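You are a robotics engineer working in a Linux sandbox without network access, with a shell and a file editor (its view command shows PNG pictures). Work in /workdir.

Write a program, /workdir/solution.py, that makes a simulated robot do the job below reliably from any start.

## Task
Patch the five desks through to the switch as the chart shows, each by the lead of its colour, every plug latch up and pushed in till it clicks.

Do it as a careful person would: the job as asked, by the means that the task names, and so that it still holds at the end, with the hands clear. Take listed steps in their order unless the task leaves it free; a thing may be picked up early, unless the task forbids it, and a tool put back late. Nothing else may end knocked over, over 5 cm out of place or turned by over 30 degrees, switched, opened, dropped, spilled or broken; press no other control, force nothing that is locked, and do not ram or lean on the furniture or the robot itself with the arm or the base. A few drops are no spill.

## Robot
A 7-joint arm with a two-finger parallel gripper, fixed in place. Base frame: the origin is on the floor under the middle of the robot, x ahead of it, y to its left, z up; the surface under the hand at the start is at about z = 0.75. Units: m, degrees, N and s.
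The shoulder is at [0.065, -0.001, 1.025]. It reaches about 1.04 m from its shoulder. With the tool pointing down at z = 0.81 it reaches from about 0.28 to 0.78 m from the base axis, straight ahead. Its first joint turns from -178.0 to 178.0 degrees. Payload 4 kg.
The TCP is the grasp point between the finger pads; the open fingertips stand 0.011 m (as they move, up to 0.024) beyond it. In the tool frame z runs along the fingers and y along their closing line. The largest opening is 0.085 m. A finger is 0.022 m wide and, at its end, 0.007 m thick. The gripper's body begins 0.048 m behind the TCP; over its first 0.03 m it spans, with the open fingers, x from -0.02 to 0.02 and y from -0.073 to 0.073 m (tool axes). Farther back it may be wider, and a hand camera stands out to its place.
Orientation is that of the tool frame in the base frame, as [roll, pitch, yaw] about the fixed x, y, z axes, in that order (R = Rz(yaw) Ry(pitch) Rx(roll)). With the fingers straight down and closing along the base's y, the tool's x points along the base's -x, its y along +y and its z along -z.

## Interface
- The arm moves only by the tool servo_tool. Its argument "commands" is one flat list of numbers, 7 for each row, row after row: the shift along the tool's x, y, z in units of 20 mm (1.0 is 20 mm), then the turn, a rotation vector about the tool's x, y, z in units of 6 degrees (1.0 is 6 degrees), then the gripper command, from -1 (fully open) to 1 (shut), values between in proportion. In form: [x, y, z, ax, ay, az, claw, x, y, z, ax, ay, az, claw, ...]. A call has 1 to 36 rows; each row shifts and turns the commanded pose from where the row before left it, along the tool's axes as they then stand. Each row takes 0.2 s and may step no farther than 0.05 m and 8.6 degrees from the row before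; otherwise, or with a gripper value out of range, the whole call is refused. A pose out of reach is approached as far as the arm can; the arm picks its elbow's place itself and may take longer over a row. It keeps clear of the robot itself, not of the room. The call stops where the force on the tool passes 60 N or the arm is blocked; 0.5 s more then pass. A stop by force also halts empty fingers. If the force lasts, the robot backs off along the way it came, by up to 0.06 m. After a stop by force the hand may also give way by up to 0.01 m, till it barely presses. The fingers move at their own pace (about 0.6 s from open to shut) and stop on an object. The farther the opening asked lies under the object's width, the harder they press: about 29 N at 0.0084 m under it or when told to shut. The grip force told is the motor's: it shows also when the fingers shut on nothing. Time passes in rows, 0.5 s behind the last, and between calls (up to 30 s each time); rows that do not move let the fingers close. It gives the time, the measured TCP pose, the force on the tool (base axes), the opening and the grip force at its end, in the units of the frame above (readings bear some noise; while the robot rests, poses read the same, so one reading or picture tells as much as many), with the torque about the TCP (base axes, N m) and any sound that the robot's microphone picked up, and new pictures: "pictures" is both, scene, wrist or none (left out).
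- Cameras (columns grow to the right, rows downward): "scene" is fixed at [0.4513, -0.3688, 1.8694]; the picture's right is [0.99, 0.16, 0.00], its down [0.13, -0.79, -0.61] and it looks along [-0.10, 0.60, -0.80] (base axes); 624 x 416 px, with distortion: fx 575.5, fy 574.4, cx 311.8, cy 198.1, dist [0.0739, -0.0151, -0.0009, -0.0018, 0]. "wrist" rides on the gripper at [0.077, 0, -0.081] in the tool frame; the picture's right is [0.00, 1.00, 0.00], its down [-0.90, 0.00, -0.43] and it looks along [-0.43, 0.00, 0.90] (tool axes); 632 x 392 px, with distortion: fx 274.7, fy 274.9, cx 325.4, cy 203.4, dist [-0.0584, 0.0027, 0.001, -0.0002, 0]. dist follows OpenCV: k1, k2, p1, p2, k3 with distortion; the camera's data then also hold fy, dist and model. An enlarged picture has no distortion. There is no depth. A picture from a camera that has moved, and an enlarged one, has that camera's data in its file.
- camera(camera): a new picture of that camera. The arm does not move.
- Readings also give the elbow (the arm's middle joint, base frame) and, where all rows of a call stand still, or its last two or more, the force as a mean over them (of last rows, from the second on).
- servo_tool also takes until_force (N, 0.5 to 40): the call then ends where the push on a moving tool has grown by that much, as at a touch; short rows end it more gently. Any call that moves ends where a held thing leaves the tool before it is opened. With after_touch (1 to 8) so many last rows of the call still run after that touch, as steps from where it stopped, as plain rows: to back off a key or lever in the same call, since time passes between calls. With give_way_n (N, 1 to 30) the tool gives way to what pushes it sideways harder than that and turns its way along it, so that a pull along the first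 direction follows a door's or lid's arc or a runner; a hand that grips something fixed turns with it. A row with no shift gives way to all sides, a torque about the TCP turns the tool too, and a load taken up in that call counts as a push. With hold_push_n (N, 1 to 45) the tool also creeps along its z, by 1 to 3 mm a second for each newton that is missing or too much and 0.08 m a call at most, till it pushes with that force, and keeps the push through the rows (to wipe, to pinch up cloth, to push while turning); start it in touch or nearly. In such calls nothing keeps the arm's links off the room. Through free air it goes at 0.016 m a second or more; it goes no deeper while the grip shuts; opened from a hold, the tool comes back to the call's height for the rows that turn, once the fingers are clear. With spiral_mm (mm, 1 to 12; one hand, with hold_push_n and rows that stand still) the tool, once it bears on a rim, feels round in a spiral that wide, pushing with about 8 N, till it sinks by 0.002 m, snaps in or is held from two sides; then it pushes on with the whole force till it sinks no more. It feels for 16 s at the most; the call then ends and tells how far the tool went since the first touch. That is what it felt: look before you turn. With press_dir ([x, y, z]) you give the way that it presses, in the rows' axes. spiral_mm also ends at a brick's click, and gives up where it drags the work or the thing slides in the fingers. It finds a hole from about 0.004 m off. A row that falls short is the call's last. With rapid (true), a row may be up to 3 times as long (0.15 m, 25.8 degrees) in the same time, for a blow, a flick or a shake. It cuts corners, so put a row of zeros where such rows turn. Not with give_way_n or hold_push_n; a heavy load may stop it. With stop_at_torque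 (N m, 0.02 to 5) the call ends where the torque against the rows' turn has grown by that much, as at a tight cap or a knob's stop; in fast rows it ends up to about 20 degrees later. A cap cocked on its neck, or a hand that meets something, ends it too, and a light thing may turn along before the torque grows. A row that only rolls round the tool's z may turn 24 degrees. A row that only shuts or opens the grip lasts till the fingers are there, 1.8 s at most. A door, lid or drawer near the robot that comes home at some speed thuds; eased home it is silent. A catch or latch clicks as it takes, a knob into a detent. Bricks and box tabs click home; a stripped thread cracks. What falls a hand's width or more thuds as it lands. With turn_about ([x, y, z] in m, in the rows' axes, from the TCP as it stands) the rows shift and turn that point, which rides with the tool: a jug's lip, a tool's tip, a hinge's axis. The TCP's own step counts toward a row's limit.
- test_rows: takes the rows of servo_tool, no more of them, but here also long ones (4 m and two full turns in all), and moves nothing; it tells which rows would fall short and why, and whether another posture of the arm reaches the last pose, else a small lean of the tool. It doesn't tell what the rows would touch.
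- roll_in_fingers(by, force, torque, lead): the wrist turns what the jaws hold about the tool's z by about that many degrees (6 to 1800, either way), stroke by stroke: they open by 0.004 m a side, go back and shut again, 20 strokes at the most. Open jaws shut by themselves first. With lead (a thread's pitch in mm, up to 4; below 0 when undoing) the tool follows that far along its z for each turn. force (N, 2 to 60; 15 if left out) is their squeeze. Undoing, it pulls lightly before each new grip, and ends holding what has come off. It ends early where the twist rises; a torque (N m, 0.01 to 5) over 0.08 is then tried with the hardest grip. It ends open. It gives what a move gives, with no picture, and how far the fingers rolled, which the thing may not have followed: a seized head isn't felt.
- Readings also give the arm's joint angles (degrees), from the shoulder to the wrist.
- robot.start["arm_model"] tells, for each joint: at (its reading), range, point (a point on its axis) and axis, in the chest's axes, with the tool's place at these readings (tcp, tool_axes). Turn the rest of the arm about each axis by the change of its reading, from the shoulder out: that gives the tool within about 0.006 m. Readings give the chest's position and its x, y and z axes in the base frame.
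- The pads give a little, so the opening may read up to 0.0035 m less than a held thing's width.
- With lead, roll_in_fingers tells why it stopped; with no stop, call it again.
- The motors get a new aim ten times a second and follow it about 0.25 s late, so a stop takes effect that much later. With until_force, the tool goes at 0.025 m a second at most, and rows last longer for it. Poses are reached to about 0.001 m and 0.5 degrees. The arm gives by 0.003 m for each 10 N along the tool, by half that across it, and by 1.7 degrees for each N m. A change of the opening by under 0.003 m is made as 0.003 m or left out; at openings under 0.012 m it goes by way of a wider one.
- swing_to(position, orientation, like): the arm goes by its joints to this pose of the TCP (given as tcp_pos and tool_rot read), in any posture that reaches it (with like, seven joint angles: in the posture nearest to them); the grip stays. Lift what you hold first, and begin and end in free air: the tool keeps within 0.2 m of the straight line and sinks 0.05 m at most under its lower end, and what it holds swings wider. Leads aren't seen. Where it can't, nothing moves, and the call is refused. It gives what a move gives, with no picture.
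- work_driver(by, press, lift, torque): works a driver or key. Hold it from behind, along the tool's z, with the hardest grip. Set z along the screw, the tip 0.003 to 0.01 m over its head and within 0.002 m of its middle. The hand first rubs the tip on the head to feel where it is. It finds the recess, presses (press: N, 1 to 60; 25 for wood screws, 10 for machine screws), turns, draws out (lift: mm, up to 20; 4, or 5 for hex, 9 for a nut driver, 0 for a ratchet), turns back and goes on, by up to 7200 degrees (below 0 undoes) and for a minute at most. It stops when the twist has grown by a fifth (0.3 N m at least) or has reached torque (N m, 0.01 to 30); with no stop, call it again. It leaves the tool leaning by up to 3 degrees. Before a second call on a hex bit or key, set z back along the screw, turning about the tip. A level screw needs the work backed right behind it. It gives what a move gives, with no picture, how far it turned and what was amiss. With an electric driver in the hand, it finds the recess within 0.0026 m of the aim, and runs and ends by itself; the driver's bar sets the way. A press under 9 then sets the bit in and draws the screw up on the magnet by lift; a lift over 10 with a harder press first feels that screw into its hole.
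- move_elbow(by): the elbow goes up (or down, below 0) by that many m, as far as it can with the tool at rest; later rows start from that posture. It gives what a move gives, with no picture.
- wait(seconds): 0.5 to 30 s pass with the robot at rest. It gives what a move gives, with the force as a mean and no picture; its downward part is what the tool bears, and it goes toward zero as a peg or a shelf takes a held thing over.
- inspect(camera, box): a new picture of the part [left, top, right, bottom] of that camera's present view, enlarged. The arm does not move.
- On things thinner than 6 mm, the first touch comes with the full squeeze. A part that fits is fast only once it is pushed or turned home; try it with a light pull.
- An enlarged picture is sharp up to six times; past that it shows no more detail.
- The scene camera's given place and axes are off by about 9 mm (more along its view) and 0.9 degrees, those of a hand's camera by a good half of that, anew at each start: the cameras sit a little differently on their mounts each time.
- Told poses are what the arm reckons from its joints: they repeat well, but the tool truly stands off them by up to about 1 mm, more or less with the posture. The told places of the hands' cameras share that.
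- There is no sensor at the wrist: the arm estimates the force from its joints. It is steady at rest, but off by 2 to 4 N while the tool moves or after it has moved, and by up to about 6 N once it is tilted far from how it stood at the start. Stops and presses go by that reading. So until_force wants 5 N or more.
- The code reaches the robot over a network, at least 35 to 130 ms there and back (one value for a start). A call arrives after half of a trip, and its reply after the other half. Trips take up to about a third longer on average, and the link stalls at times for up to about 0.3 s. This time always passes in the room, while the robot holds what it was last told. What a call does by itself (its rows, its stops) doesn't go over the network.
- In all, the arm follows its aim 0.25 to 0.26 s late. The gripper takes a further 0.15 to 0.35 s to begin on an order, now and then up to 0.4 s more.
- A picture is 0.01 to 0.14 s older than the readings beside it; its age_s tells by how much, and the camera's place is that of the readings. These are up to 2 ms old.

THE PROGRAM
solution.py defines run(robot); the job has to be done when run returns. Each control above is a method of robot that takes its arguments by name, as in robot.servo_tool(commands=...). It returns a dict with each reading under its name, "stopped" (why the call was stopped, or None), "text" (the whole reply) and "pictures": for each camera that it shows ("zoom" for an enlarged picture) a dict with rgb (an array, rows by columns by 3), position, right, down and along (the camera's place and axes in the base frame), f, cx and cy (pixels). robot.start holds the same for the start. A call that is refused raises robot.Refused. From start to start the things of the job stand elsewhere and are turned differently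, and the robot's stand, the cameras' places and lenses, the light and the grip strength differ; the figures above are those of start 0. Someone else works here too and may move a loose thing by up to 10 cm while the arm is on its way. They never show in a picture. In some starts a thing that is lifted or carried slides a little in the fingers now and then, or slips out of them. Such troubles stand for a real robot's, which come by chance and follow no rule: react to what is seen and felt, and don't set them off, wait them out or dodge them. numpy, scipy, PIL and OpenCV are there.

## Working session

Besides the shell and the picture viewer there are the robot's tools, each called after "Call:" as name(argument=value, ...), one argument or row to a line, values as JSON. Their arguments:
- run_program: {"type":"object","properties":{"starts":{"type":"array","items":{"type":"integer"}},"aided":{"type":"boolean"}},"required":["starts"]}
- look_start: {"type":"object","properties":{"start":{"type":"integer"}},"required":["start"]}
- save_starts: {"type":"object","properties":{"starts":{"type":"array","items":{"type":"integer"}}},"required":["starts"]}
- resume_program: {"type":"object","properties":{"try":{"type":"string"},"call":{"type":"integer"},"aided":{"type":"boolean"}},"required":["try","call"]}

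Start 0 reads:
time_s: 0.0
tcp_pos: [0.1051, 0.3612, 1.1053]
tool_rot: [179.9, 0.0, 179.8]
contact_force: [0.0, 0.0, 0.0]
torque: [0.0, 0.0, 0.0]
finger_gap: 0.0851
grip_force: 0.0
joint angles: [81.3, 6.9, -1.6, 88.2, 0.2, 84.8, 96.9]
elbow: [0.0728, 0.0492, 1.443]
chest position: [-0.0, 0.0002, 1.0248]
chest axes: [[1.0, 0.0, 0.0], [0.0, 1.0, 0.0], [0.0, 0.0, 1.0]]
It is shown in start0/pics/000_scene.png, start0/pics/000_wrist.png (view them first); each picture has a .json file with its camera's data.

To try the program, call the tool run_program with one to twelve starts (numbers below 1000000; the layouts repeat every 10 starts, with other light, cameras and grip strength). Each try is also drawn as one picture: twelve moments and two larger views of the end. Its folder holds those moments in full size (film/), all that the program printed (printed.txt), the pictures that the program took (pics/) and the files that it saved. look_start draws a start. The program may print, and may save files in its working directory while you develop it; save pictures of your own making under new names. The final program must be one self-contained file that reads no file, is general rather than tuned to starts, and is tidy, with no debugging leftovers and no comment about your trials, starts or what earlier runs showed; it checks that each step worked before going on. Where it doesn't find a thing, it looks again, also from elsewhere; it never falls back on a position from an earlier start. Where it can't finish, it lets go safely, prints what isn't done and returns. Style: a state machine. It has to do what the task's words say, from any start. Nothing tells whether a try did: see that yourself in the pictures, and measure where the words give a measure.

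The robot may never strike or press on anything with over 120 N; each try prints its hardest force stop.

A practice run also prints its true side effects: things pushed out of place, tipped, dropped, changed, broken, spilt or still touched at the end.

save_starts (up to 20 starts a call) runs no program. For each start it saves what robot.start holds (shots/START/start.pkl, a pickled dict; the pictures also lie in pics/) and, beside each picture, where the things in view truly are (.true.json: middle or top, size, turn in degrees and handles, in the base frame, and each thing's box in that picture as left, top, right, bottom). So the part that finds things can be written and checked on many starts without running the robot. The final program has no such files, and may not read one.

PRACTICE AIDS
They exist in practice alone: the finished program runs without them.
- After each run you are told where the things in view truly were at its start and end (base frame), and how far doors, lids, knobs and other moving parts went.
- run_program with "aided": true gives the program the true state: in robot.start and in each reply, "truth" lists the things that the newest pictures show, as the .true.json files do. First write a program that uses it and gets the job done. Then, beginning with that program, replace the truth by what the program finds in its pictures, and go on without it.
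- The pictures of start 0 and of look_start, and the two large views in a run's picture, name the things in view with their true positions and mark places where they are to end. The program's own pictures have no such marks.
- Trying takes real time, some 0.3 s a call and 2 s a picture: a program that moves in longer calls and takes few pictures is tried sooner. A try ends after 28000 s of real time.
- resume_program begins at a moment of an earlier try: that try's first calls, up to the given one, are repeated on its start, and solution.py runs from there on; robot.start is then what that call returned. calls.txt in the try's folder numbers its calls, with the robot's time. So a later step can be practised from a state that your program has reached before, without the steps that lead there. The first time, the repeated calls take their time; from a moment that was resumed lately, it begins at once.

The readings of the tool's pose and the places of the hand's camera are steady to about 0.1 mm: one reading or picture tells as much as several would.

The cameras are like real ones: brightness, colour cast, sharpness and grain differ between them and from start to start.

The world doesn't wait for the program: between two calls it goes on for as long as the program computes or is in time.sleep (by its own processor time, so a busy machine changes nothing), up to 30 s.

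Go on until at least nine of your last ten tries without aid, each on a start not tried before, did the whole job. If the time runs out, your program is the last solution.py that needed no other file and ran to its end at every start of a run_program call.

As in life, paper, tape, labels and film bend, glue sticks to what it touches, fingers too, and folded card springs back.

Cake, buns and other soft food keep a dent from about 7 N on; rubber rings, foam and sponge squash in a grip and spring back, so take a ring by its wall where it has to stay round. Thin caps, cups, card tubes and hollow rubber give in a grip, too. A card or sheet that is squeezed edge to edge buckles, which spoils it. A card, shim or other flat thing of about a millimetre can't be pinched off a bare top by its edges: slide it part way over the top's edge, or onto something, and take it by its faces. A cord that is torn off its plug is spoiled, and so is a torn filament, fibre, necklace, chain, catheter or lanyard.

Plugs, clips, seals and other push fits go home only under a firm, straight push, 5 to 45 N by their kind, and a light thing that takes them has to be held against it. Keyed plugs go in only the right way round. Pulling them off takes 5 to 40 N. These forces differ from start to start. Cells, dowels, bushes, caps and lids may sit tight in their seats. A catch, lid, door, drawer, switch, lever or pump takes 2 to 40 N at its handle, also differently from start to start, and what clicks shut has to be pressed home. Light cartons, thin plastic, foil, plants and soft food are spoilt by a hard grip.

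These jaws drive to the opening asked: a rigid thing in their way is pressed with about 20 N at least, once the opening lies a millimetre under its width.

```bash
cd /workdir; ls -laR . | head -50; cat start0/pics/*.json; nproc; free -g; python3 -c "import sys, numpy, scipy, cv2; print(sys.version, numpy.__version__, scipy.__version__, cv2.__version__)"
```

```text
.:
total 16
drwxr-xr-x  4 agent agent 4096 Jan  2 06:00 .
drwxr-xr-x 22 root  root  4096 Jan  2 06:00 ..
drwxr-xr-x  2 agent agent 4096 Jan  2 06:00 pics
drwxr-xr-x  3 agent agent 4096 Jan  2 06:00 start0

./pics:
total 8
drwxr-xr-x 2 agent agent 4096 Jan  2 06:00 .
drwxr-xr-x 4 agent agent 4096 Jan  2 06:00 ..

./start0:
total 12
drwxr-xr-x 3 agent agent 4096 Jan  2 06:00 .
drwxr-xr-x 4 agent agent 4096 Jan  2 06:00 ..
drwxr-xr-x 2 agent agent 4096 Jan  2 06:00 pics

./start0/pics:
total 764
drwxr-xr-x 2 agent agent   4096 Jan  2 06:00 .
drwxr-xr-x 3 agent agent   4096 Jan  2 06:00 ..
-rw-r--r-- 1 agent agent    278 Jan  1  1970 000_scene.json
-rw-r--r-- 1 agent agent 402292 Jan  1  1970 000_scene.png
-rw-r--r-- 1 agent agent    273 Jan  1  1970 000_wrist.json
-rw-r--r-- 1 agent agent 356786 Jan  1  1970 000_wrist.png
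{"position": [0.4513, -0.3688, 1.8694], "right": [0.9873, 0.1588, 0.0], "down": [0.1263, -0.7853, -0.6061], "along": [-0.0962, 0.5984, -0.7954], "f": 575.5, "cx": 311.8, "cy": 198.1, "fy": 574.4, "dist": [0.0739, -0.0151, -0.0009, -0.0018, 0], "model": "radial", "age_s": 0.039}{"position": [0.0273, 0.3618, 1.1872], "right": [0.0021, 1.0, 0.0022], "down": [0.9029, -0.0028, 0.4299], "along": [0.4299, 0.0011, -0.9029], "f": 274.7, "cx": 325.4, "cy": 203.4, "fy": 274.9, "dist": [-0.0584, 0.0027, 0.001, -0.0002, 0], "model": "radial", "age_s": 0.047}2
               total        used        free      shared  buff/cache   available
Mem:               3           0           3           0           0           3
Swap:              0           0           0
3.13.15 (main, Aug  5 2026, 12:25:43) [GCC 15.3.0] 2.3.5 1.16.1 4.12.0
```

View /workdir/start0/pics/000_scene.png

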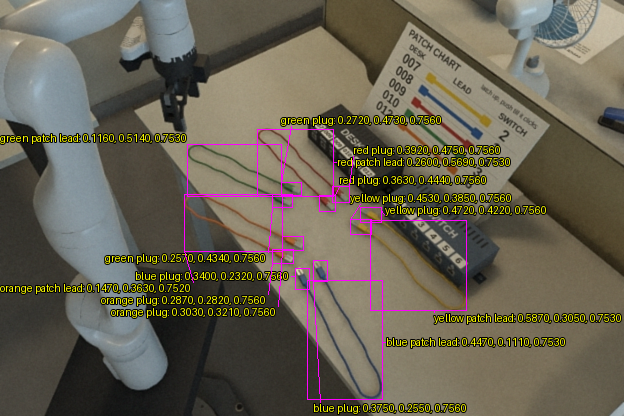

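View /workdir/start0/pics/000_wrist.png

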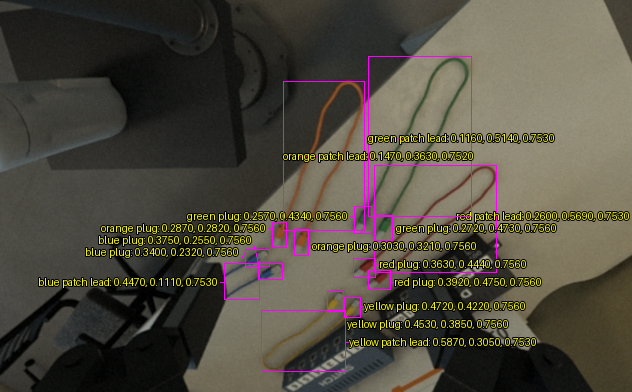

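Call:
save_starts(
  starts=[0,1,2,3,4,5,6,7,8,9,10,11,12,13,14,15,16,17,18,19],
)

```text
shots/0: start.pkl, pics/000_scene.true.json, pics/000_wrist.true.json
shots/1: start.pkl, pics/000_scene.true.json, pics/000_wrist.true.json
shots/2: start.pkl, pics/000_scene.true.json, pics/000_wrist.true.json
shots/3: start.pkl, pics/000_scene.true.json, pics/000_wrist.true.json
shots/4: start.pkl, pics/000_scene.true.json, pics/000_wrist.true.json
shots/5: start.pkl, pics/000_scene.true.json, pics/000_wrist.true.json
shots/6: start.pkl, pics/000_scene.true.json, pics/000_wrist.true.json
shots/7: start.pkl, pics/000_scene.true.json, pics/000_wrist.true.json
shots/8: start.pkl, pics/000_scene.true.json, pics/000_wrist.true.json
shots/9: start.pkl, pics/000_scene.true.json, pics/000_wrist.true.json
shots/10: start.pkl, pics/000_scene.true.json, pics/000_wrist.true.json
shots/11: start.pkl, pics/000_scene.true.json, pics/000_wrist.true.json
shots/12: start.pkl, pics/000_scene.true.json, pics/000_wrist.true.json
shots/13: start.pkl, pics/000_scene.true.json, pics/000_wrist.true.json
shots/14: start.pkl, pics/000_scene.true.json, pics/000_wrist.true.json
shots/15: start.pkl, pics/000_scene.true.json, pics/000_wrist.true.json
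shots/16: start.pkl, pics/000_scene.true.json, pics/000_wrist.true.json
shots/17: start.pkl, pics/000_scene.true.json, pics/000_wrist.true.json
shots/18: start.pkl, pics/000_scene.true.json, pics/000_wrist.true.json
shots/19: start.pkl, pics/000_scene.true.json, pics/000_wrist.true.json
```

```bash
cd /workdir; ls shots/0 shots/0/pics; cat shots/0/pics/000_scene.true.json; echo; python3 -c "
import pickle
d=pickle.load(open('shots/0/start.pkl','rb'))
for k,v in d.items():
    if k=='pictures':
        for c,p in v.items(): print(c,{a:(b if a!='rgb' else b.shape) for a,b in p.items()})
    else: print(k,v)
"
mkdir -p tmp
python3 -c "
import pickle, numpy as np, cv2
ims=[]
for s in range(10):
    d=pickle.load(open(f'shots/{s}/start.pkl','rb'))
    ims.append(d['pictures']['scene']['rgb'])
    print(s,d['tcp_pos'],d['tool_rot'],d['pictures']['scene']['rgb'].shape,d['pictures']['wrist']['rgb'].shape, d['pictures']['scene']['position'],d['pictures']['scene']['f'],d['pictures']['wrist']['f'])
ims=[cv2.resize(i,(624,416)) for i in ims]
cv2.imwrite('tmp/a.png',np.vstack([np.hstack(ims[0:2]),np.hstack(ims[2:4]),np.hstack(ims[4:6])])[:,:,::-1])
cv2.imwrite('tmp/b.png',np.vstack([np.hstack(ims[6:8]),np.hstack(ims[8:10])])[:,:,::-1])
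"
```

```text
shots/0:
pics
start.pkl

shots/0/pics:
000_scene.json
000_scene.png
000_scene.true.json
000_wrist.json
000_wrist.png
000_wrist.true.json
{"time_s": 0.0, "things": [{"name": "yellow patch lead", "centre": [0.587, 0.305, 0.753], "corners": [[0.474, 0.374, 0.756], [0.664, 0.212, 0.752], [0.689, 0.239, 0.752], [0.494, 0.411, 0.756]], "top_z": 0.756, "box": [370, 220, 466, 310]}, {"name": "yellow plug", "centre": [0.453, 0.385, 0.756], "size": [0.014, 0.012, 0.053], "yaw": 62.0, "tilt": 90, "foot_top_z": [0.75, 0.762], "box": [350, 219, 371, 234]}, {"name": "yellow plug", "centre": [0.472, 0.422, 0.756], "size": [0.014, 0.012, 0.053], "yaw": 62.0, "tilt": 90, "foot_top_z": [0.75, 0.762], "box": [360, 207, 381, 222]}, {"name": "blue patch lead", "centre": [0.447, 0.111, 0.753], "corners": [[0.502, 0.0, 0.752], [0.525, 0.015, 0.752], [0.389, 0.235, 0.756], [0.354, 0.212, 0.756]], "top_z": 0.756, "box": [307, 280, 382, 399]}, {"name": "blue plug", "centre": [0.34, 0.232, 0.756], "size": [0.014, 0.012, 0.053], "yaw": 34.0, "tilt": 90, "foot_top_z": [0.75, 0.762], "box": [295, 268, 309, 289]}, {"name": "blue plug", "centre": [0.375, 0.255, 0.756], "size": [0.014, 0.012, 0.053], "yaw": 34.0, "tilt": 90, "foot_top_z": [0.75, 0.762], "box": [313, 260, 327, 281]}, {"name": "red patch lead", "centre": [0.26, 0.569, 0.753], "corners": [[0.159, 0.635, 0.752], [0.346, 0.461, 0.756], [0.374, 0.491, 0.756], [0.178, 0.661, 0.752]], "top_z": 0.756, "box": [257, 129, 333, 196]}, {"name": "red plug", "centre": [0.363, 0.444, 0.756], "size": [0.014, 0.012, 0.053], "yaw": -133.0, "tilt": 90, "foot_top_z": [0.75, 0.762], "box": [319, 195, 335, 211]}, {"name": "red plug", "centre": [0.392, 0.475, 0.756], "size": [0.014, 0.012, 0.053], "yaw": -133.0, "tilt": 90, "foot_top_z": [0.75, 0.762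], "box": [332, 186, 349, 202]}, {"name": "green patch lead", "centre": [0.116, 0.514, 0.753], "corners": [[-0.003, 0.545, 0.752], [0.234, 0.444, 0.756], [0.25, 0.483, 0.756], [0.008, 0.576, 0.752]], "top_z": 0.756, "box": [187, 144, 281, 196]}, {"name": "green plug", "centre": [0.257, 0.434, 0.756], "size": [0.014, 0.012, 0.053], "yaw": -112.0, "tilt": 90, "foot_top_z": [0.75, 0.762], "box": [272, 194, 292, 207]}, {"name": "green plug", "centre": [0.272, 0.473, 0.756], "size": [0.014, 0.012, 0.053], "yaw": -112.0, "tilt": 90, "foot_top_z": [0.75, 0.762], "box": [281, 182, 301, 195]}, {"name": "orange patch lead", "centre": [0.147, 0.363, 0.752], "corners": [[0.029, 0.396, 0.747], [0.264, 0.292, 0.756], [0.28, 0.33, 0.756], [0.047, 0.422, 0.751]], "top_z": 0.756, "box": [184, 194, 282, 251]}, {"name": "orange plug", "centre": [0.287, 0.282, 0.756], "size": [0.014, 0.012, 0.053], "yaw": -113.0, "tilt": 90, "foot_top_z": [0.75, 0.762], "box": [272, 249, 293, 263]}, {"name": "orange plug", "centre": [0.303, 0.321, 0.756], "size": [0.014, 0.012, 0.053], "yaw": -113.0, "tilt": 90, "foot_top_z": [0.75, 0.762], "box": [282, 236, 303, 250]}]}
stopped None
text time_s: 0.0
tcp_pos: [0.1051, 0.3612, 1.1053]
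tool_rot: [179.9, 0.0, 179.8]
contact_force: [0.0, 0.0, 0.0]
torque: [0.0, 0.0, 0.0]
finger_gap: 0.0851
grip_force: 0.0
joint angles: [81.3, 6.9, -1.6, 88.2, 0.2, 84.8, 96.9]
elbow: [0.0728, 0.0492, 1.443]
chest position: [-0.0, 0.0002, 1.0248]
chest axes: [[1.0, 0.0, 0.0], [0.0, 1.0, 0.0], [0.0, 0.0, 1.0]]
time_s 0.0
tcp_pos [0.1051, 0.3612, 1.1053]
tool_rot [179.9, 0.0, 179.8]
contact_force [0.0, 0.0, 0.0]
torque [0.0, 0.0, 0.0]
finger_gap 0.0851
grip_force 0.0
joint angles [81.3, 6.9, -1.6, 88.2, 0.2, 84.8, 96.9]
elbow [0.0728, 0.0492, 1.443]
chest position [-0.0, 0.0002, 1.0248]
chest axes [[1.0, 0.0, 0.0], [0.0, 1.0, 0.0], [0.0, 0.0, 1.0]]
scene {'position': array([ 0.4513, -0.3688,  1.8694]), 'right': array([0.9873, 0.1588, 0.    ]), 'down': array([ 0.1263, -0.7853, -0.6061]), 'along': array([-0.0962,  0.5984, -0.7954]), 'f': 575.5, 'cx': 311.8, 'cy': 198.1, 'fy': 574.4, 'dist': array([ 0.0739, -0.0151, -0.0009, -0.0018,  0.    ]), 'model': 'radial', 'age_s': 0.039, 'rgb': (416, 624, 3)}
wrist {'position': array([0.0273, 0.3618, 1.1872]), 'right': array([0.0021, 1.    , 0.0022]), 'down': array([ 0.9029, -0.0028,  0.4299]), 'along': array([ 0.4299,  0.0011, -0.9029]), 'f': 274.7, 'cx': 325.4, 'cy': 203.4, 'fy': 274.9, 'dist': array([-0.0584,  0.0027,  0.001 , -0.0002,  0.    ]), 'model': 'radial', 'age_s': 0.047, 'rgb': (392, 632, 3)}
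arm_model {'at': [81.28, 6.91, -1.57, 88.18, 0.19, 84.79, 96.92], 'range': [[-175.0, 175.0], [-126.0, 126.0], [-175.0, 175.0], [2.0, 145.0], [-175.0, 175.0], [-117.0, 117.0], [-175.0, 175.0]], 'point': [[0.06, 0.0, -0.1284], [0.0653, -0.0008, 0.0], [0.0754, 0.0232, 0.2089], [0.073, 0.049, 0.4177], [0.0925, 0.2558, 0.3993], [0.1054, 0.3605, 0.3899], [0.1053, 0.3609, 0.2224]], 'axis': [[0.0, 0.0, 1.0], [-0.9884, 0.1516, 0.0], [-0.0182, -0.1188, -0.9927], [-0.9922, 0.1247, 0.0033], [-0.1239, -0.9883, 0.0887], [-0.9922, 0.1244, 0.0], [-0.0003, -0.0021, 1.0]], 'slides': [False, False, False, False, False, False, False], 'tcp': [0.1053, 0.3612, 0.0804], 'tool_axes': [[-1.0, 0.0039, -0.0003], [0.0039, 1.0, 0.0021], [0.0003, 0.0021, -1.0]]}
0 [0.1051, 0.3612, 1.1053] [179.9, 0.0, 179.8] (416, 624, 3) (392, 632, 3) [ 0.4513 -0.3688  1.8694] 575.5 274.7
1 [0.1941, 0.3223, 1.1068] [-180.0, 0.0, -180.0] (416, 624, 3) (392, 632, 3) [ 0.4397 -0.3941  1.8131] 575.5 274.7
2 [0.4598, 0.0123, 1.0925] [-180.0, 0.0, 179.9] (416, 624, 3) (392, 632, 3) [-0.2077  0.4788  1.4614] 525.0 274.7
3 [0.0376, 0.4614, 1.0457] [180.0, 0.0, -180.0] (416, 624, 3) (392, 632, 3) [ 0.5369 -0.0957  1.5882] 455.0 274.7
4 [-0.0013, 0.3761, 1.1096] [180.0, 0.0, -180.0] (416, 624, 3) (392, 632, 3) [-0.2021  0.5248  1.536 ] 563.0 274.7
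5 [0.4768, -0.0905, 1.0739] [-180.0, 0.0, -179.9] (416, 624, 3) (392, 632, 3) [0.3783 0.1592 1.7711] 449.5 274.7
6 [0.3141, 0.3002, 1.0466] [-180.0, 0.0, 180.0] (416, 624, 3) (392, 632, 3) [-0.178   0.5291  1.6188] 495.8 274.7
7 [0.01, 0.3759, 1.0958] [180.0, 0.0, -180.0] (416, 624, 3) (392, 632, 3) [-0.3236  0.8022  1.4482] 482.3 274.7
8 [0.1689, 0.4272, 1.038] [180.0, 0.0, -180.0] (416, 624, 3) (392, 632, 3) [ 0.3819 -0.1364  1.5755] 406.0 274.7
9 [0.4517, 0.0839, 1.0832] [-179.8, 0.0, -179.8] (416, 624, 3) (392, 632, 3) [0.3651 0.6228 1.5878] 575.5 274.7
```

View /workdir/tmp/a.png

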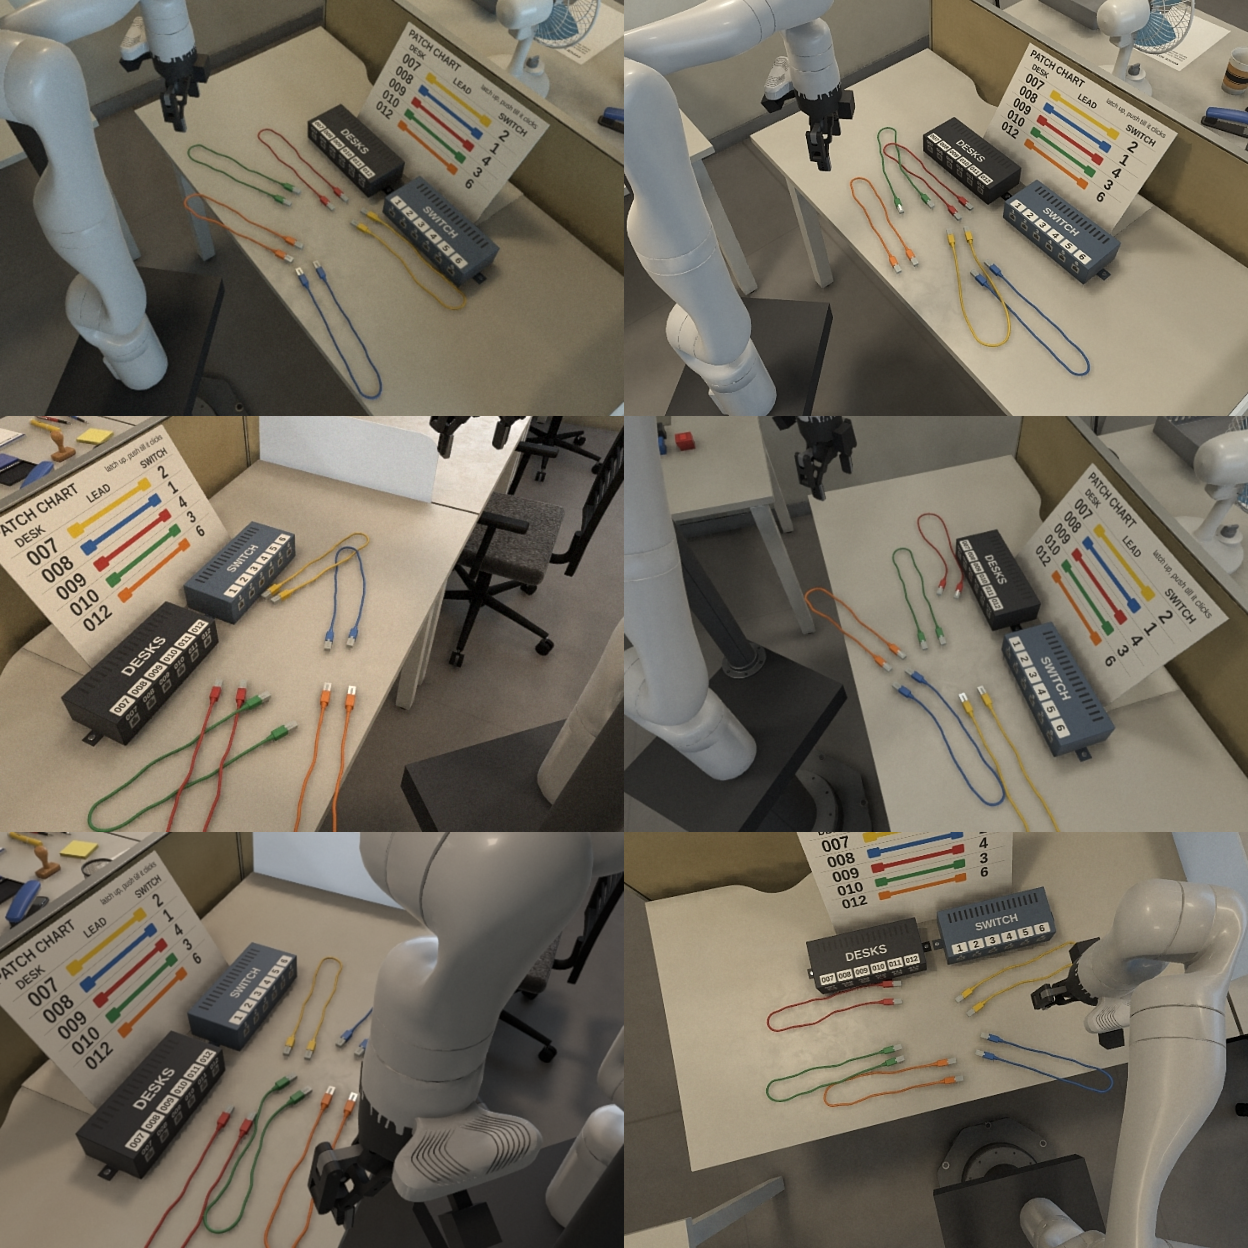

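View /workdir/tmp/b.png

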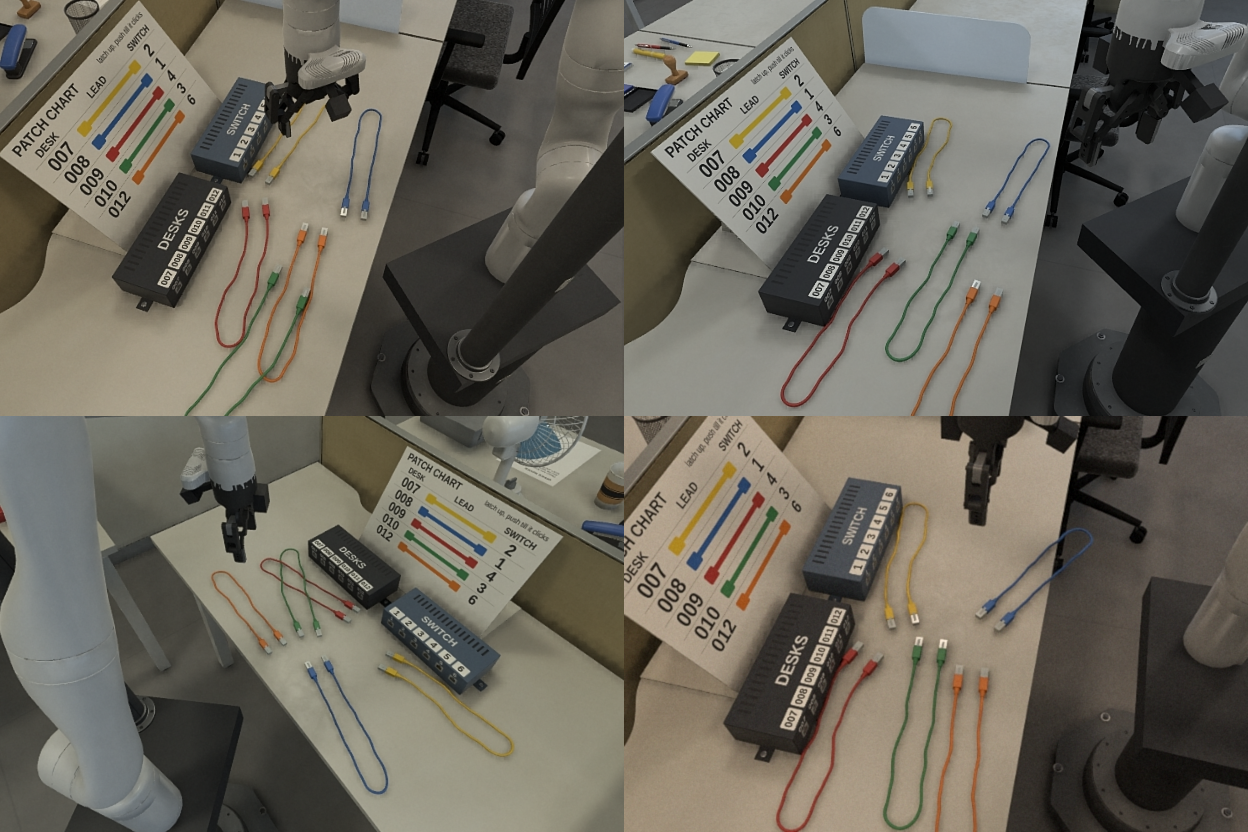

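```bash
cd /workdir; python3 -c "
import json,pickle
import numpy as np
for s in range(20):
    d=pickle.load(open(f'shots/{s}/start.pkl','rb'))
    print(s,d['tcp_pos'],d['joint angles'], d['chest position'])
    if s<11:
      t=json.load(open(f'shots/{s}/pics/000_scene.true.json'))['things']
      for x in t:
        if 'plug' in x['name'] or 'lead' not in x['name']: print('   ',{k:v for k,v in x.items() if k not in('box','size')})
"; python3 -c "
import pickle, numpy as np, cv2
ims=[]
for s in range(10):
    d=pickle.load(open(f'shots/{s}/start.pkl','rb'))
    ims.append(d['pictures']['wrist']['rgb'])
cv2.imwrite('tmp/a.png',np.vstack([np.hstack(ims[0:2]),np.hstack(ims[2:4]),np.hstack(ims[4:6])])[:,:,::-1])
"
```

```text
0 [0.1051, 0.3612, 1.1053] [81.3, 6.9, -1.6, 88.2, 0.2, 84.8, 96.9] [-0.0, 0.0002, 1.0248]
    {'name': 'yellow plug', 'centre': [0.453, 0.385, 0.756], 'yaw': 62.0, 'tilt': 90, 'foot_top_z': [0.75, 0.762]}
    {'name': 'yellow plug', 'centre': [0.472, 0.422, 0.756], 'yaw': 62.0, 'tilt': 90, 'foot_top_z': [0.75, 0.762]}
    {'name': 'blue plug', 'centre': [0.34, 0.232, 0.756], 'yaw': 34.0, 'tilt': 90, 'foot_top_z': [0.75, 0.762]}
    {'name': 'blue plug', 'centre': [0.375, 0.255, 0.756], 'yaw': 34.0, 'tilt': 90, 'foot_top_z': [0.75, 0.762]}
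    {'name': 'red plug', 'centre': [0.363, 0.444, 0.756], 'yaw': -133.0, 'tilt': 90, 'foot_top_z': [0.75, 0.762]}
    {'name': 'red plug', 'centre': [0.392, 0.475, 0.756], 'yaw': -133.0, 'tilt': 90, 'foot_top_z': [0.75, 0.762]}
    {'name': 'green plug', 'centre': [0.257, 0.434, 0.756], 'yaw': -112.0, 'tilt': 90, 'foot_top_z': [0.75, 0.762]}
    {'name': 'green plug', 'centre': [0.272, 0.473, 0.756], 'yaw': -112.0, 'tilt': 90, 'foot_top_z': [0.75, 0.762]}
    {'name': 'orange plug', 'centre': [0.287, 0.282, 0.756], 'yaw': -113.0, 'tilt': 90, 'foot_top_z': [0.75, 0.762]}
    {'name': 'orange plug', 'centre': [0.303, 0.321, 0.756], 'yaw': -113.0, 'tilt': 90, 'foot_top_z': [0.75, 0.762]}
1 [0.1941, 0.3223, 1.1068] [67.1, 4.9, -0.2, 90.2, 0.0, 84.9, 112.8] [-0.0001, 0.0, 1.0249]
    {'name': 'yellow plug', 'centre': [0.414, 0.399, 0.756], 'yaw': 16.0, 'tilt': 90, 'foot_top_z': [0.75, 0.762]}
    {'name': 'yellow plug', 'centre': [0.454, 0.41, 0.756], 'yaw': 16.0, 'tilt': 90, 'foot_top_z': [0.75, 0.762]}
    {'name': 'blue plug', 'centre': [0.484, 0.293, 0.756], 'yaw': 44.0, 'tilt': 90, 'foot_top_z': [0.75, 0.762]}
    {'name': 'blue plug', 'centre': [0.514, 0.322, 0.756], 'yaw': 44.0, 'tilt': 90, 'foot_top_z': [0.75, 0.762]}
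    {'name': 'red plug', 'centre': [0.416, 0.478, 0.756], 'yaw': -143.0, 'tilt': 90, 'foot_top_z': [0.75, 0.762]}
    {'name': 'red plug', 'centre': [0.44, 0.51, 0.756], 'yaw': -135.0, 'tilt': 90, 'foot_top_z': [0.75, 0.762]}
    {'name': 'green plug', 'centre': [0.28, 0.49, 0.756], 'yaw': -155.0, 'tilt': 90, 'foot_top_z': [0.75, 0.762]}
    {'name': 'green plug', 'centre': [0.347, 0.511, 0.756], 'yaw': -141.0, 'tilt': 89, 'foot_top_z': [0.75, 0.762]}
    {'name': 'orange plug', 'centre': [0.292, 0.318, 0.756], 'yaw': -149.0, 'tilt': 90, 'foot_top_z': [0.75, 0.762]}
    {'name': 'orange plug', 'centre': [0.327, 0.34, 0.756], 'yaw': -148.0, 'tilt': 90, 'foot_top_z': [0.75, 0.762]}
2 [0.4598, 0.0123, 1.0925] [-47.0, 36.6, -90.0, 82.8, 36.8, 95.8, 141.2] [0.0001, -0.0001, 1.0248]
    {'name': 'yellow plug', 'centre': [0.581, 0.294, 0.756], 'yaw': 24.0, 'tilt': 90, 'foot_top_z': [0.75, 0.762]}
    {'name': 'yellow plug', 'centre': [0.604, 0.31, 0.756], 'yaw': 33.0, 'tilt': 90, 'foot_top_z': [0.75, 0.762]}
    {'name': 'blue plug', 'centre': [0.431, 0.199, 0.756], 'yaw': 56.0, 'tilt': 90, 'foot_top_z': [0.75, 0.762]}
    {'name': 'blue plug', 'centre': [0.437, 0.244, 0.756], 'yaw': 63.0, 'tilt': 90, 'foot_top_z': [0.75, 0.762]}
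    {'name': 'red plug', 'centre': [0.362, 0.427, 0.756], 'yaw': -112.0, 'tilt': 91, 'foot_top_z': [0.75, 0.763]}
    {'name': 'red plug', 'centre': [0.378, 0.467, 0.757], 'yaw': -115.0, 'tilt': 86, 'foot_top_z': [0.749, 0.764]}
    {'name': 'green plug', 'centre': [0.269, 0.382, 0.756], 'yaw': -164.0, 'tilt': 90, 'foot_top_z': [0.75, 0.762]}
    {'name': 'green plug', 'centre': [0.337, 0.407, 0.758], 'yaw': -161.0, 'tilt': 87, 'foot_top_z': [0.751, 0.766]}
    {'name': 'orange plug', 'centre': [0.294, 0.256, 0.756], 'yaw': -118.0, 'tilt': 90, 'foot_top_z': [0.75, 0.762]}
    {'name': 'orange plug', 'centre': [0.314, 0.293, 0.756], 'yaw': -118.0, 'tilt': 90, 'foot_top_z': [0.75, 0.762]}
3 [0.0376, 0.4614, 1.0457] [93.0, 21.4, 0.6, 79.8, -0.2, 78.8, 87.6] [-0.0001, -0.0001, 1.0249]
    {'name': 'yellow plug', 'centre': [0.417, 0.283, 0.756], 'yaw': 50.0, 'tilt': 90, 'foot_top_z': [0.75, 0.762]}
    {'name': 'yellow plug', 'centre': [0.444, 0.315, 0.756], 'yaw': 50.0, 'tilt': 90, 'foot_top_z': [0.75, 0.762]}
    {'name': 'blue plug', 'centre': [0.287, 0.254, 0.756], 'yaw': 80.0, 'tilt': 90, 'foot_top_z': [0.75, 0.762]}
    {'name': 'blue plug', 'centre': [0.294, 0.295, 0.756], 'yaw': 80.0, 'tilt': 90, 'foot_top_z': [0.75, 0.762]}
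    {'name': 'red plug', 'centre': [0.233, 0.539, 0.756], 'yaw': -169.0, 'tilt': 90, 'foot_top_z': [0.75, 0.762]}
    {'name': 'red plug', 'centre': [0.274, 0.547, 0.756], 'yaw': -169.0, 'tilt': 90, 'foot_top_z': [0.75, 0.762]}
    {'name': 'green plug', 'centre': [0.263, 0.382, 0.756], 'yaw': -137.0, 'tilt': 90, 'foot_top_z': [0.75, 0.762]}
    {'name': 'green plug', 'centre': [0.293, 0.411, 0.756], 'yaw': -137.0, 'tilt': 90, 'foot_top_z': [0.75, 0.762]}
    {'name': 'orange plug', 'centre': [0.214, 0.291, 0.756], 'yaw': -107.0, 'tilt': 90, 'foot_top_z': [0.75, 0.762]}
    {'name': 'orange plug', 'centre': [0.226, 0.331, 0.756], 'yaw': -107.0, 'tilt': 90, 'foot_top_z': [0.75, 0.762]}
4 [-0.0013, 0.3761, 1.1096] [98.1, 9.3, -1.2, 84.6, 0.2, 86.2, 80.7] [0.0001, 0.0, 1.0247]
    {'name': 'yellow plug', 'centre': [0.49, 0.276, 0.756], 'yaw': 56.0, 'tilt': 90, 'foot_top_z': [0.75, 0.762]}
    {'name': 'yellow plug', 'centre': [0.514, 0.311, 0.756], 'yaw': 56.0, 'tilt': 90, 'foot_top_z': [0.75, 0.762]}
    {'name': 'blue plug', 'centre': [0.461, 0.178, 0.756], 'yaw': 35.0, 'tilt': 90, 'foot_top_z': [0.75, 0.762]}
    {'name': 'blue plug', 'centre': [0.495, 0.202, 0.756], 'yaw': 35.0, 'tilt': 90, 'foot_top_z': [0.75, 0.762]}
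    {'name': 'red plug', 'centre': [0.362, 0.436, 0.756], 'yaw': -130.0, 'tilt': 90, 'foot_top_z': [0.75, 0.762]}
    {'name': 'red plug', 'centre': [0.389, 0.468, 0.756], 'yaw': -130.0, 'tilt': 90, 'foot_top_z': [0.75, 0.762]}
    {'name': 'green plug', 'centre': [0.39, 0.334, 0.756], 'yaw': -159.0, 'tilt': 90, 'foot_top_z': [0.75, 0.762]}
    {'name': 'green plug', 'centre': [0.429, 0.349, 0.756], 'yaw': -159.0, 'tilt': 90, 'foot_top_z': [0.75, 0.762]}
    {'name': 'orange plug', 'centre': [0.34, 0.257, 0.756], 'yaw': -130.0, 'tilt': 90, 'foot_top_z': [0.75, 0.762]}
    {'name': 'orange plug', 'centre': [0.367, 0.289, 0.756], 'yaw': -130.0, 'tilt': 90, 'foot_top_z': [0.75, 0.762]}
5 [0.4768, -0.0905, 1.0739] [12.2, 17.1, 34.3, 83.4, -9.6, 82.4, -157.8] [-0.0001, 0.0001, 1.0247]
    {'name': 'yellow plug', 'centre': [0.546, 0.02, 0.756], 'yaw': 24.0, 'tilt': 90, 'foot_top_z': [0.75, 0.762]}
    {'name': 'yellow plug', 'centre': [0.584, 0.037, 0.756], 'yaw': 24.0, 'tilt': 90, 'foot_top_z': [0.75, 0.762]}
    {'name': 'blue plug', 'centre': [0.434, 0.024, 0.756], 'yaw': -31.0, 'tilt': 90, 'foot_top_z': [0.75, 0.762]}
    {'name': 'blue plug', 'centre': [0.47, 0.003, 0.756], 'yaw': -31.0, 'tilt': 90, 'foot_top_z': [0.75, 0.762]}
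    {'name': 'red plug', 'centre': [0.608, 0.21, 0.756], 'yaw': 169.0, 'tilt': 90, 'foot_top_z': [0.75, 0.762]}
    {'name': 'red plug', 'centre': [0.649, 0.202, 0.756], 'yaw': 169.0, 'tilt': 90, 'foot_top_z': [0.75, 0.762]}
    {'name': 'green plug', 'centre': [0.472, 0.235, 0.756], 'yaw': -175.0, 'tilt': 88, 'foot_top_z': [0.749, 0.763]}
    {'name': 'green plug', 'centre': [0.499, 0.234, 0.756], 'yaw': -178.0, 'tilt': 90, 'foot_top_z': [0.75, 0.762]}
    {'name': 'orange plug', 'centre': [0.399, 0.116, 0.756], 'yaw': 177.0, 'tilt': 90, 'foot_top_z': [0.75, 0.762]}
    {'name': 'orange plug', 'centre': [0.441, 0.122, 0.756], 'yaw': 176.0, 'tilt': 90, 'foot_top_z': [0.75, 0.762]}
6 [0.3141, 0.3002, 1.0466] [49.7, 12.3, 0.2, 92.5, 0.0, 75.3, 130.5] [-0.0001, -0.0001, 1.0247]
    {'name': 'yellow plug', 'centre': [0.451, 0.333, 0.756], 'yaw': 36.0, 'tilt': 90, 'foot_top_z': [0.75, 0.762]}
    {'name': 'yellow plug', 'centre': [0.485, 0.358, 0.756], 'yaw': 36.0, 'tilt': 90, 'foot_top_z': [0.75, 0.762]}
    {'name': 'blue plug', 'centre': [0.285, 0.196, 0.756], 'yaw': 54.0, 'tilt': 90, 'foot_top_z': [0.75, 0.762]}
    {'name': 'blue plug', 'centre': [0.31, 0.23, 0.756], 'yaw': 54.0, 'tilt': 90, 'foot_top_z': [0.75, 0.762]}
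    {'name': 'red plug', 'centre': [0.376, 0.382, 0.756], 'yaw': -108.0, 'tilt': 90, 'foot_top_z': [0.75, 0.762]}
    {'name': 'red plug', 'centre': [0.389, 0.422, 0.756], 'yaw': -108.0, 'tilt': 90, 'foot_top_z': [0.75, 0.762]}
    {'name': 'green plug', 'centre': [0.158, 0.399, 0.756], 'yaw': -136.0, 'tilt': 90, 'foot_top_z': [0.75, 0.762]}
    {'name': 'green plug', 'centre': [0.225, 0.428, 0.756], 'yaw': -137.0, 'tilt': 90, 'foot_top_z': [0.75, 0.762]}
    {'name': 'orange plug', 'centre': [0.258, 0.309, 0.756], 'yaw': -128.0, 'tilt': 90, 'foot_top_z': [0.75, 0.762]}
    {'name': 'orange plug', 'centre': [0.286, 0.34, 0.756], 'yaw': -132.0, 'tilt': 90, 'foot_top_z': [0.75, 0.762]}
    {'name': 'patch chart', 'centre': [0.594, 0.572, 0.883], 'yaw': -45.0, 'tilt': 0, 'foot_top_z': [0.75, 1.015]}
7 [0.01, 0.3759, 1.0958] [96.7, 9.2, -0.8, 87.2, 0.1, 83.6, 82.5] [0.0, 0.0, 1.0248]
    {'name': 'yellow plug', 'centre': [0.403, 0.443, 0.756], 'yaw': 65.0, 'tilt': 90, 'foot_top_z': [0.75, 0.762]}
    {'name': 'yellow plug', 'centre': [0.421, 0.481, 0.756], 'yaw': 65.0, 'tilt': 90, 'foot_top_z': [0.75, 0.762]}
    {'name': 'blue plug', 'centre': [0.247, 0.341, 0.756], 'yaw': 35.0, 'tilt': 90, 'foot_top_z': [0.75, 0.762]}
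    {'name': 'blue plug', 'centre': [0.282, 0.365, 0.756], 'yaw': 35.0, 'tilt': 90, 'foot_top_z': [0.75, 0.762]}
    {'name': 'red plug', 'centre': [0.233, 0.607, 0.756], 'yaw': -156.0, 'tilt': 90, 'foot_top_z': [0.75, 0.762]}
    {'name': 'red plug', 'centre': [0.272, 0.624, 0.756], 'yaw': -156.0, 'tilt': 90, 'foot_top_z': [0.75, 0.762]}
    {'name': 'green plug', 'centre': [0.229, 0.439, 0.756], 'yaw': -142.0, 'tilt': 90, 'foot_top_z': [0.75, 0.762]}
    {'name': 'green plug', 'centre': [0.262, 0.465, 0.756], 'yaw': -142.0, 'tilt': 90, 'foot_top_z': [0.75, 0.762]}
    {'name': 'orange plug', 'centre': [0.082, 0.483, 0.756], 'yaw': -143.0, 'tilt': 90, 'foot_top_z': [0.75, 0.762]}
    {'name': 'orange plug', 'centre': [0.115, 0.509, 0.756], 'yaw': -143.0, 'tilt': 90, 'foot_top_z': [0.75, 0.762]}
8 [0.1689, 0.4272, 1.038] [71.5, 19.1, -5.7, 84.9, 1.9, 76.2, 102.7] [0.0, -0.0, 1.0248]
    {'name': 'yellow plug', 'centre': [0.486, 0.336, 0.756], 'yaw': 67.0, 'tilt': 90, 'foot_top_z': [0.75, 0.762]}
    {'name': 'yellow plug', 'centre': [0.503, 0.375, 0.756], 'yaw': 67.0, 'tilt': 90, 'foot_top_z': [0.75, 0.762]}
    {'name': 'blue plug', 'centre': [0.309, 0.313, 0.756], 'yaw': 31.0, 'tilt': 90, 'foot_top_z': [0.75, 0.762]}
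    {'name': 'blue plug', 'centre': [0.345, 0.335, 0.756], 'yaw': 31.0, 'tilt': 90, 'foot_top_z': [0.75, 0.762]}
    {'name': 'red plug', 'centre': [0.365, 0.48, 0.756], 'yaw': -122.0, 'tilt': 90, 'foot_top_z': [0.75, 0.762]}
    {'name': 'red plug', 'centre': [0.385, 0.515, 0.756], 'yaw': -123.0, 'tilt': 90, 'foot_top_z': [0.75, 0.762]}
    {'name': 'green plug', 'centre': [0.261, 0.43, 0.756], 'yaw': -151.0, 'tilt': 90, 'foot_top_z': [0.75, 0.762]}
    {'name': 'green plug', 'centre': [0.307, 0.438, 0.756], 'yaw': -159.0, 'tilt': 88, 'foot_top_z': [0.749, 0.763]}
    {'name': 'orange plug', 'centre': [0.188, 0.37, 0.756], 'yaw': -137.0, 'tilt': 90, 'foot_top_z': [0.75, 0.762]}
    {'name': 'orange plug', 'centre': [0.219, 0.398, 0.756], 'yaw': -137.0, 'tilt': 90, 'foot_top_z': [0.75, 0.762]}
9 [0.4517, 0.0839, 1.0832] [-32.4, 24.2, -67.1, 84.2, 22.3, 86.4, 145.9] [-0.0003, 0.0, 1.0247]
    {'name': 'yellow plug', 'centre': [0.57, 0.064, 0.756], 'yaw': 28.0, 'tilt': 90, 'foot_top_z': [0.75, 0.762]}
    {'name': 'yellow plug', 'centre': [0.608, 0.084, 0.756], 'yaw': 28.0, 'tilt': 90, 'foot_top_z': [0.75, 0.762]}
    {'name': 'blue plug', 'centre': [0.407, 0.044, 0.756], 'yaw': -28.0, 'tilt': 90, 'foot_top_z': [0.75, 0.762]}
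    {'name': 'blue plug', 'centre': [0.444, 0.024, 0.756], 'yaw': -28.0, 'tilt': 90, 'foot_top_z': [0.75, 0.762]}
    {'name': 'red plug', 'centre': [0.607, 0.187, 0.756], 'yaw': 161.0, 'tilt': 90, 'foot_top_z': [0.75, 0.762]}
    {'name': 'red plug', 'centre': [0.647, 0.174, 0.756], 'yaw': 161.0, 'tilt': 90, 'foot_top_z': [0.75, 0.762]}
    {'name': 'green plug', 'centre': [0.499, 0.136, 0.756], 'yaw': -174.0, 'tilt': 90, 'foot_top_z': [0.75, 0.762]}
    {'name': 'green plug', 'centre': [0.541, 0.141, 0.756], 'yaw': -174.0, 'tilt': 90, 'foot_top_z': [0.75, 0.762]}
    {'name': 'orange plug', 'centre': [0.419, 0.174, 0.756], 'yaw': -173.0, 'tilt': 90, 'foot_top_z': [0.75, 0.762]}
    {'name': 'orange plug', 'centre': [0.461, 0.179, 0.756], 'yaw': -173.0, 'tilt': 90, 'foot_top_z': [0.75, 0.762]}
10 [0.4641, 0.2834, 1.0305] [27.3, 26.7, -12.4, 75.2, 5.7, 78.5, 140.5] [-0.0002, -0.0, 1.0247]
    {'name': 'yellow plug', 'centre': [0.453, 0.385, 0.756], 'yaw': 62.0, 'tilt': 90, 'foot_top_z': [0.75, 0.762]}
    {'name': 'yellow plug', 'centre': [0.472, 0.422, 0.756], 'yaw': 62.0, 'tilt': 90, 'foot_top_z': [0.75, 0.762]}
    {'name': 'blue plug', 'centre': [0.34, 0.232, 0.756], 'yaw': 34.0, 'tilt': 90, 'foot_top_z': [0.75, 0.762]}
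    {'name': 'blue plug', 'centre': [0.375, 0.255, 0.756], 'yaw': 34.0, 'tilt': 90, 'foot_top_z': [0.75, 0.762]}
    {'name': 'red plug', 'centre': [0.363, 0.444, 0.756], 'yaw': -133.0, 'tilt': 90, 'foot_top_z': [0.75, 0.762]}
    {'name': 'red plug', 'centre': [0.392, 0.475, 0.756], 'yaw': -133.0, 'tilt': 90, 'foot_top_z': [0.75, 0.762]}
    {'name': 'green plug', 'centre': [0.257, 0.434, 0.756], 'yaw': -112.0, 'tilt': 90, 'foot_top_z': [0.75, 0.762]}
    {'name': 'green plug', 'centre': [0.272, 0.473, 0.756], 'yaw': -112.0, 'tilt': 90, 'foot_top_z': [0.75, 0.762]}
    {'name': 'orange plug', 'centre': [0.287, 0.282, 0.756], 'yaw': -113.0, 'tilt': 90, 'foot_top_z': [0.75, 0.762]}
    {'name': 'orange plug', 'centre': [0.303, 0.321, 0.756], 'yaw': -113.0, 'tilt': 90, 'foot_top_z': [0.75, 0.762]}
    {'name': 'patch chart', 'centre': [0.615, 0.625, 0.883], 'yaw': -45.0, 'tilt': 0, 'foot_top_z': [0.75, 1.015]}
11 [0.4391, 0.136, 1.1145] [-9.2, 15.9, -39.6, 79.1, 10.0, 88.6, 150.5] [-0.0, 0.0, 1.0247]
12 [0.4466, 0.275, 1.0736] [26.6, 23.4, -13.9, 72.5, 5.5, 84.8, 140.0] [-0.0001, 0.0, 1.0248]
13 [-0.0291, 0.459, 1.0125] [95.1, 23.7, -8.7, 83.0, 3.6, 73.6, 76.0] [-0.0001, 0.0, 1.0247]
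14 [0.3988, 0.2286, 1.113] [56.8, 13.5, 30.6, 80.2, -6.8, 88.1, 153.4] [0.0001, 0.0001, 1.0248]
15 [0.351, 0.2962, 1.1007] [43.5, 14.0, -2.5, 80.2, 0.7, 85.7, 133.9] [-0.0001, 0.0002, 1.0249]
16 [0.2561, 0.3815, 1.0617] [60.3, 16.7, -3.1, 83.8, 0.9, 79.6, 116.4] [0.0001, 0.0, 1.0249]
17 [0.1382, 0.4231, 1.0604] [79.3, 16.7, 0.0, 84.0, 0.0, 79.2, 100.7] [0.0, -0.0001, 1.0246]
18 [0.2145, 0.4068, 1.0517] [67.0, 17.8, -2.7, 84.1, 0.8, 78.2, 110.2] [0.0, -0.0001, 1.0246]
19 [0.455, 0.0667, 1.063] [-34.3, 23.9, -64.6, 87.4, 21.7, 82.4, 148.7] [-0.0001, -0.0001, 1.0248]
```

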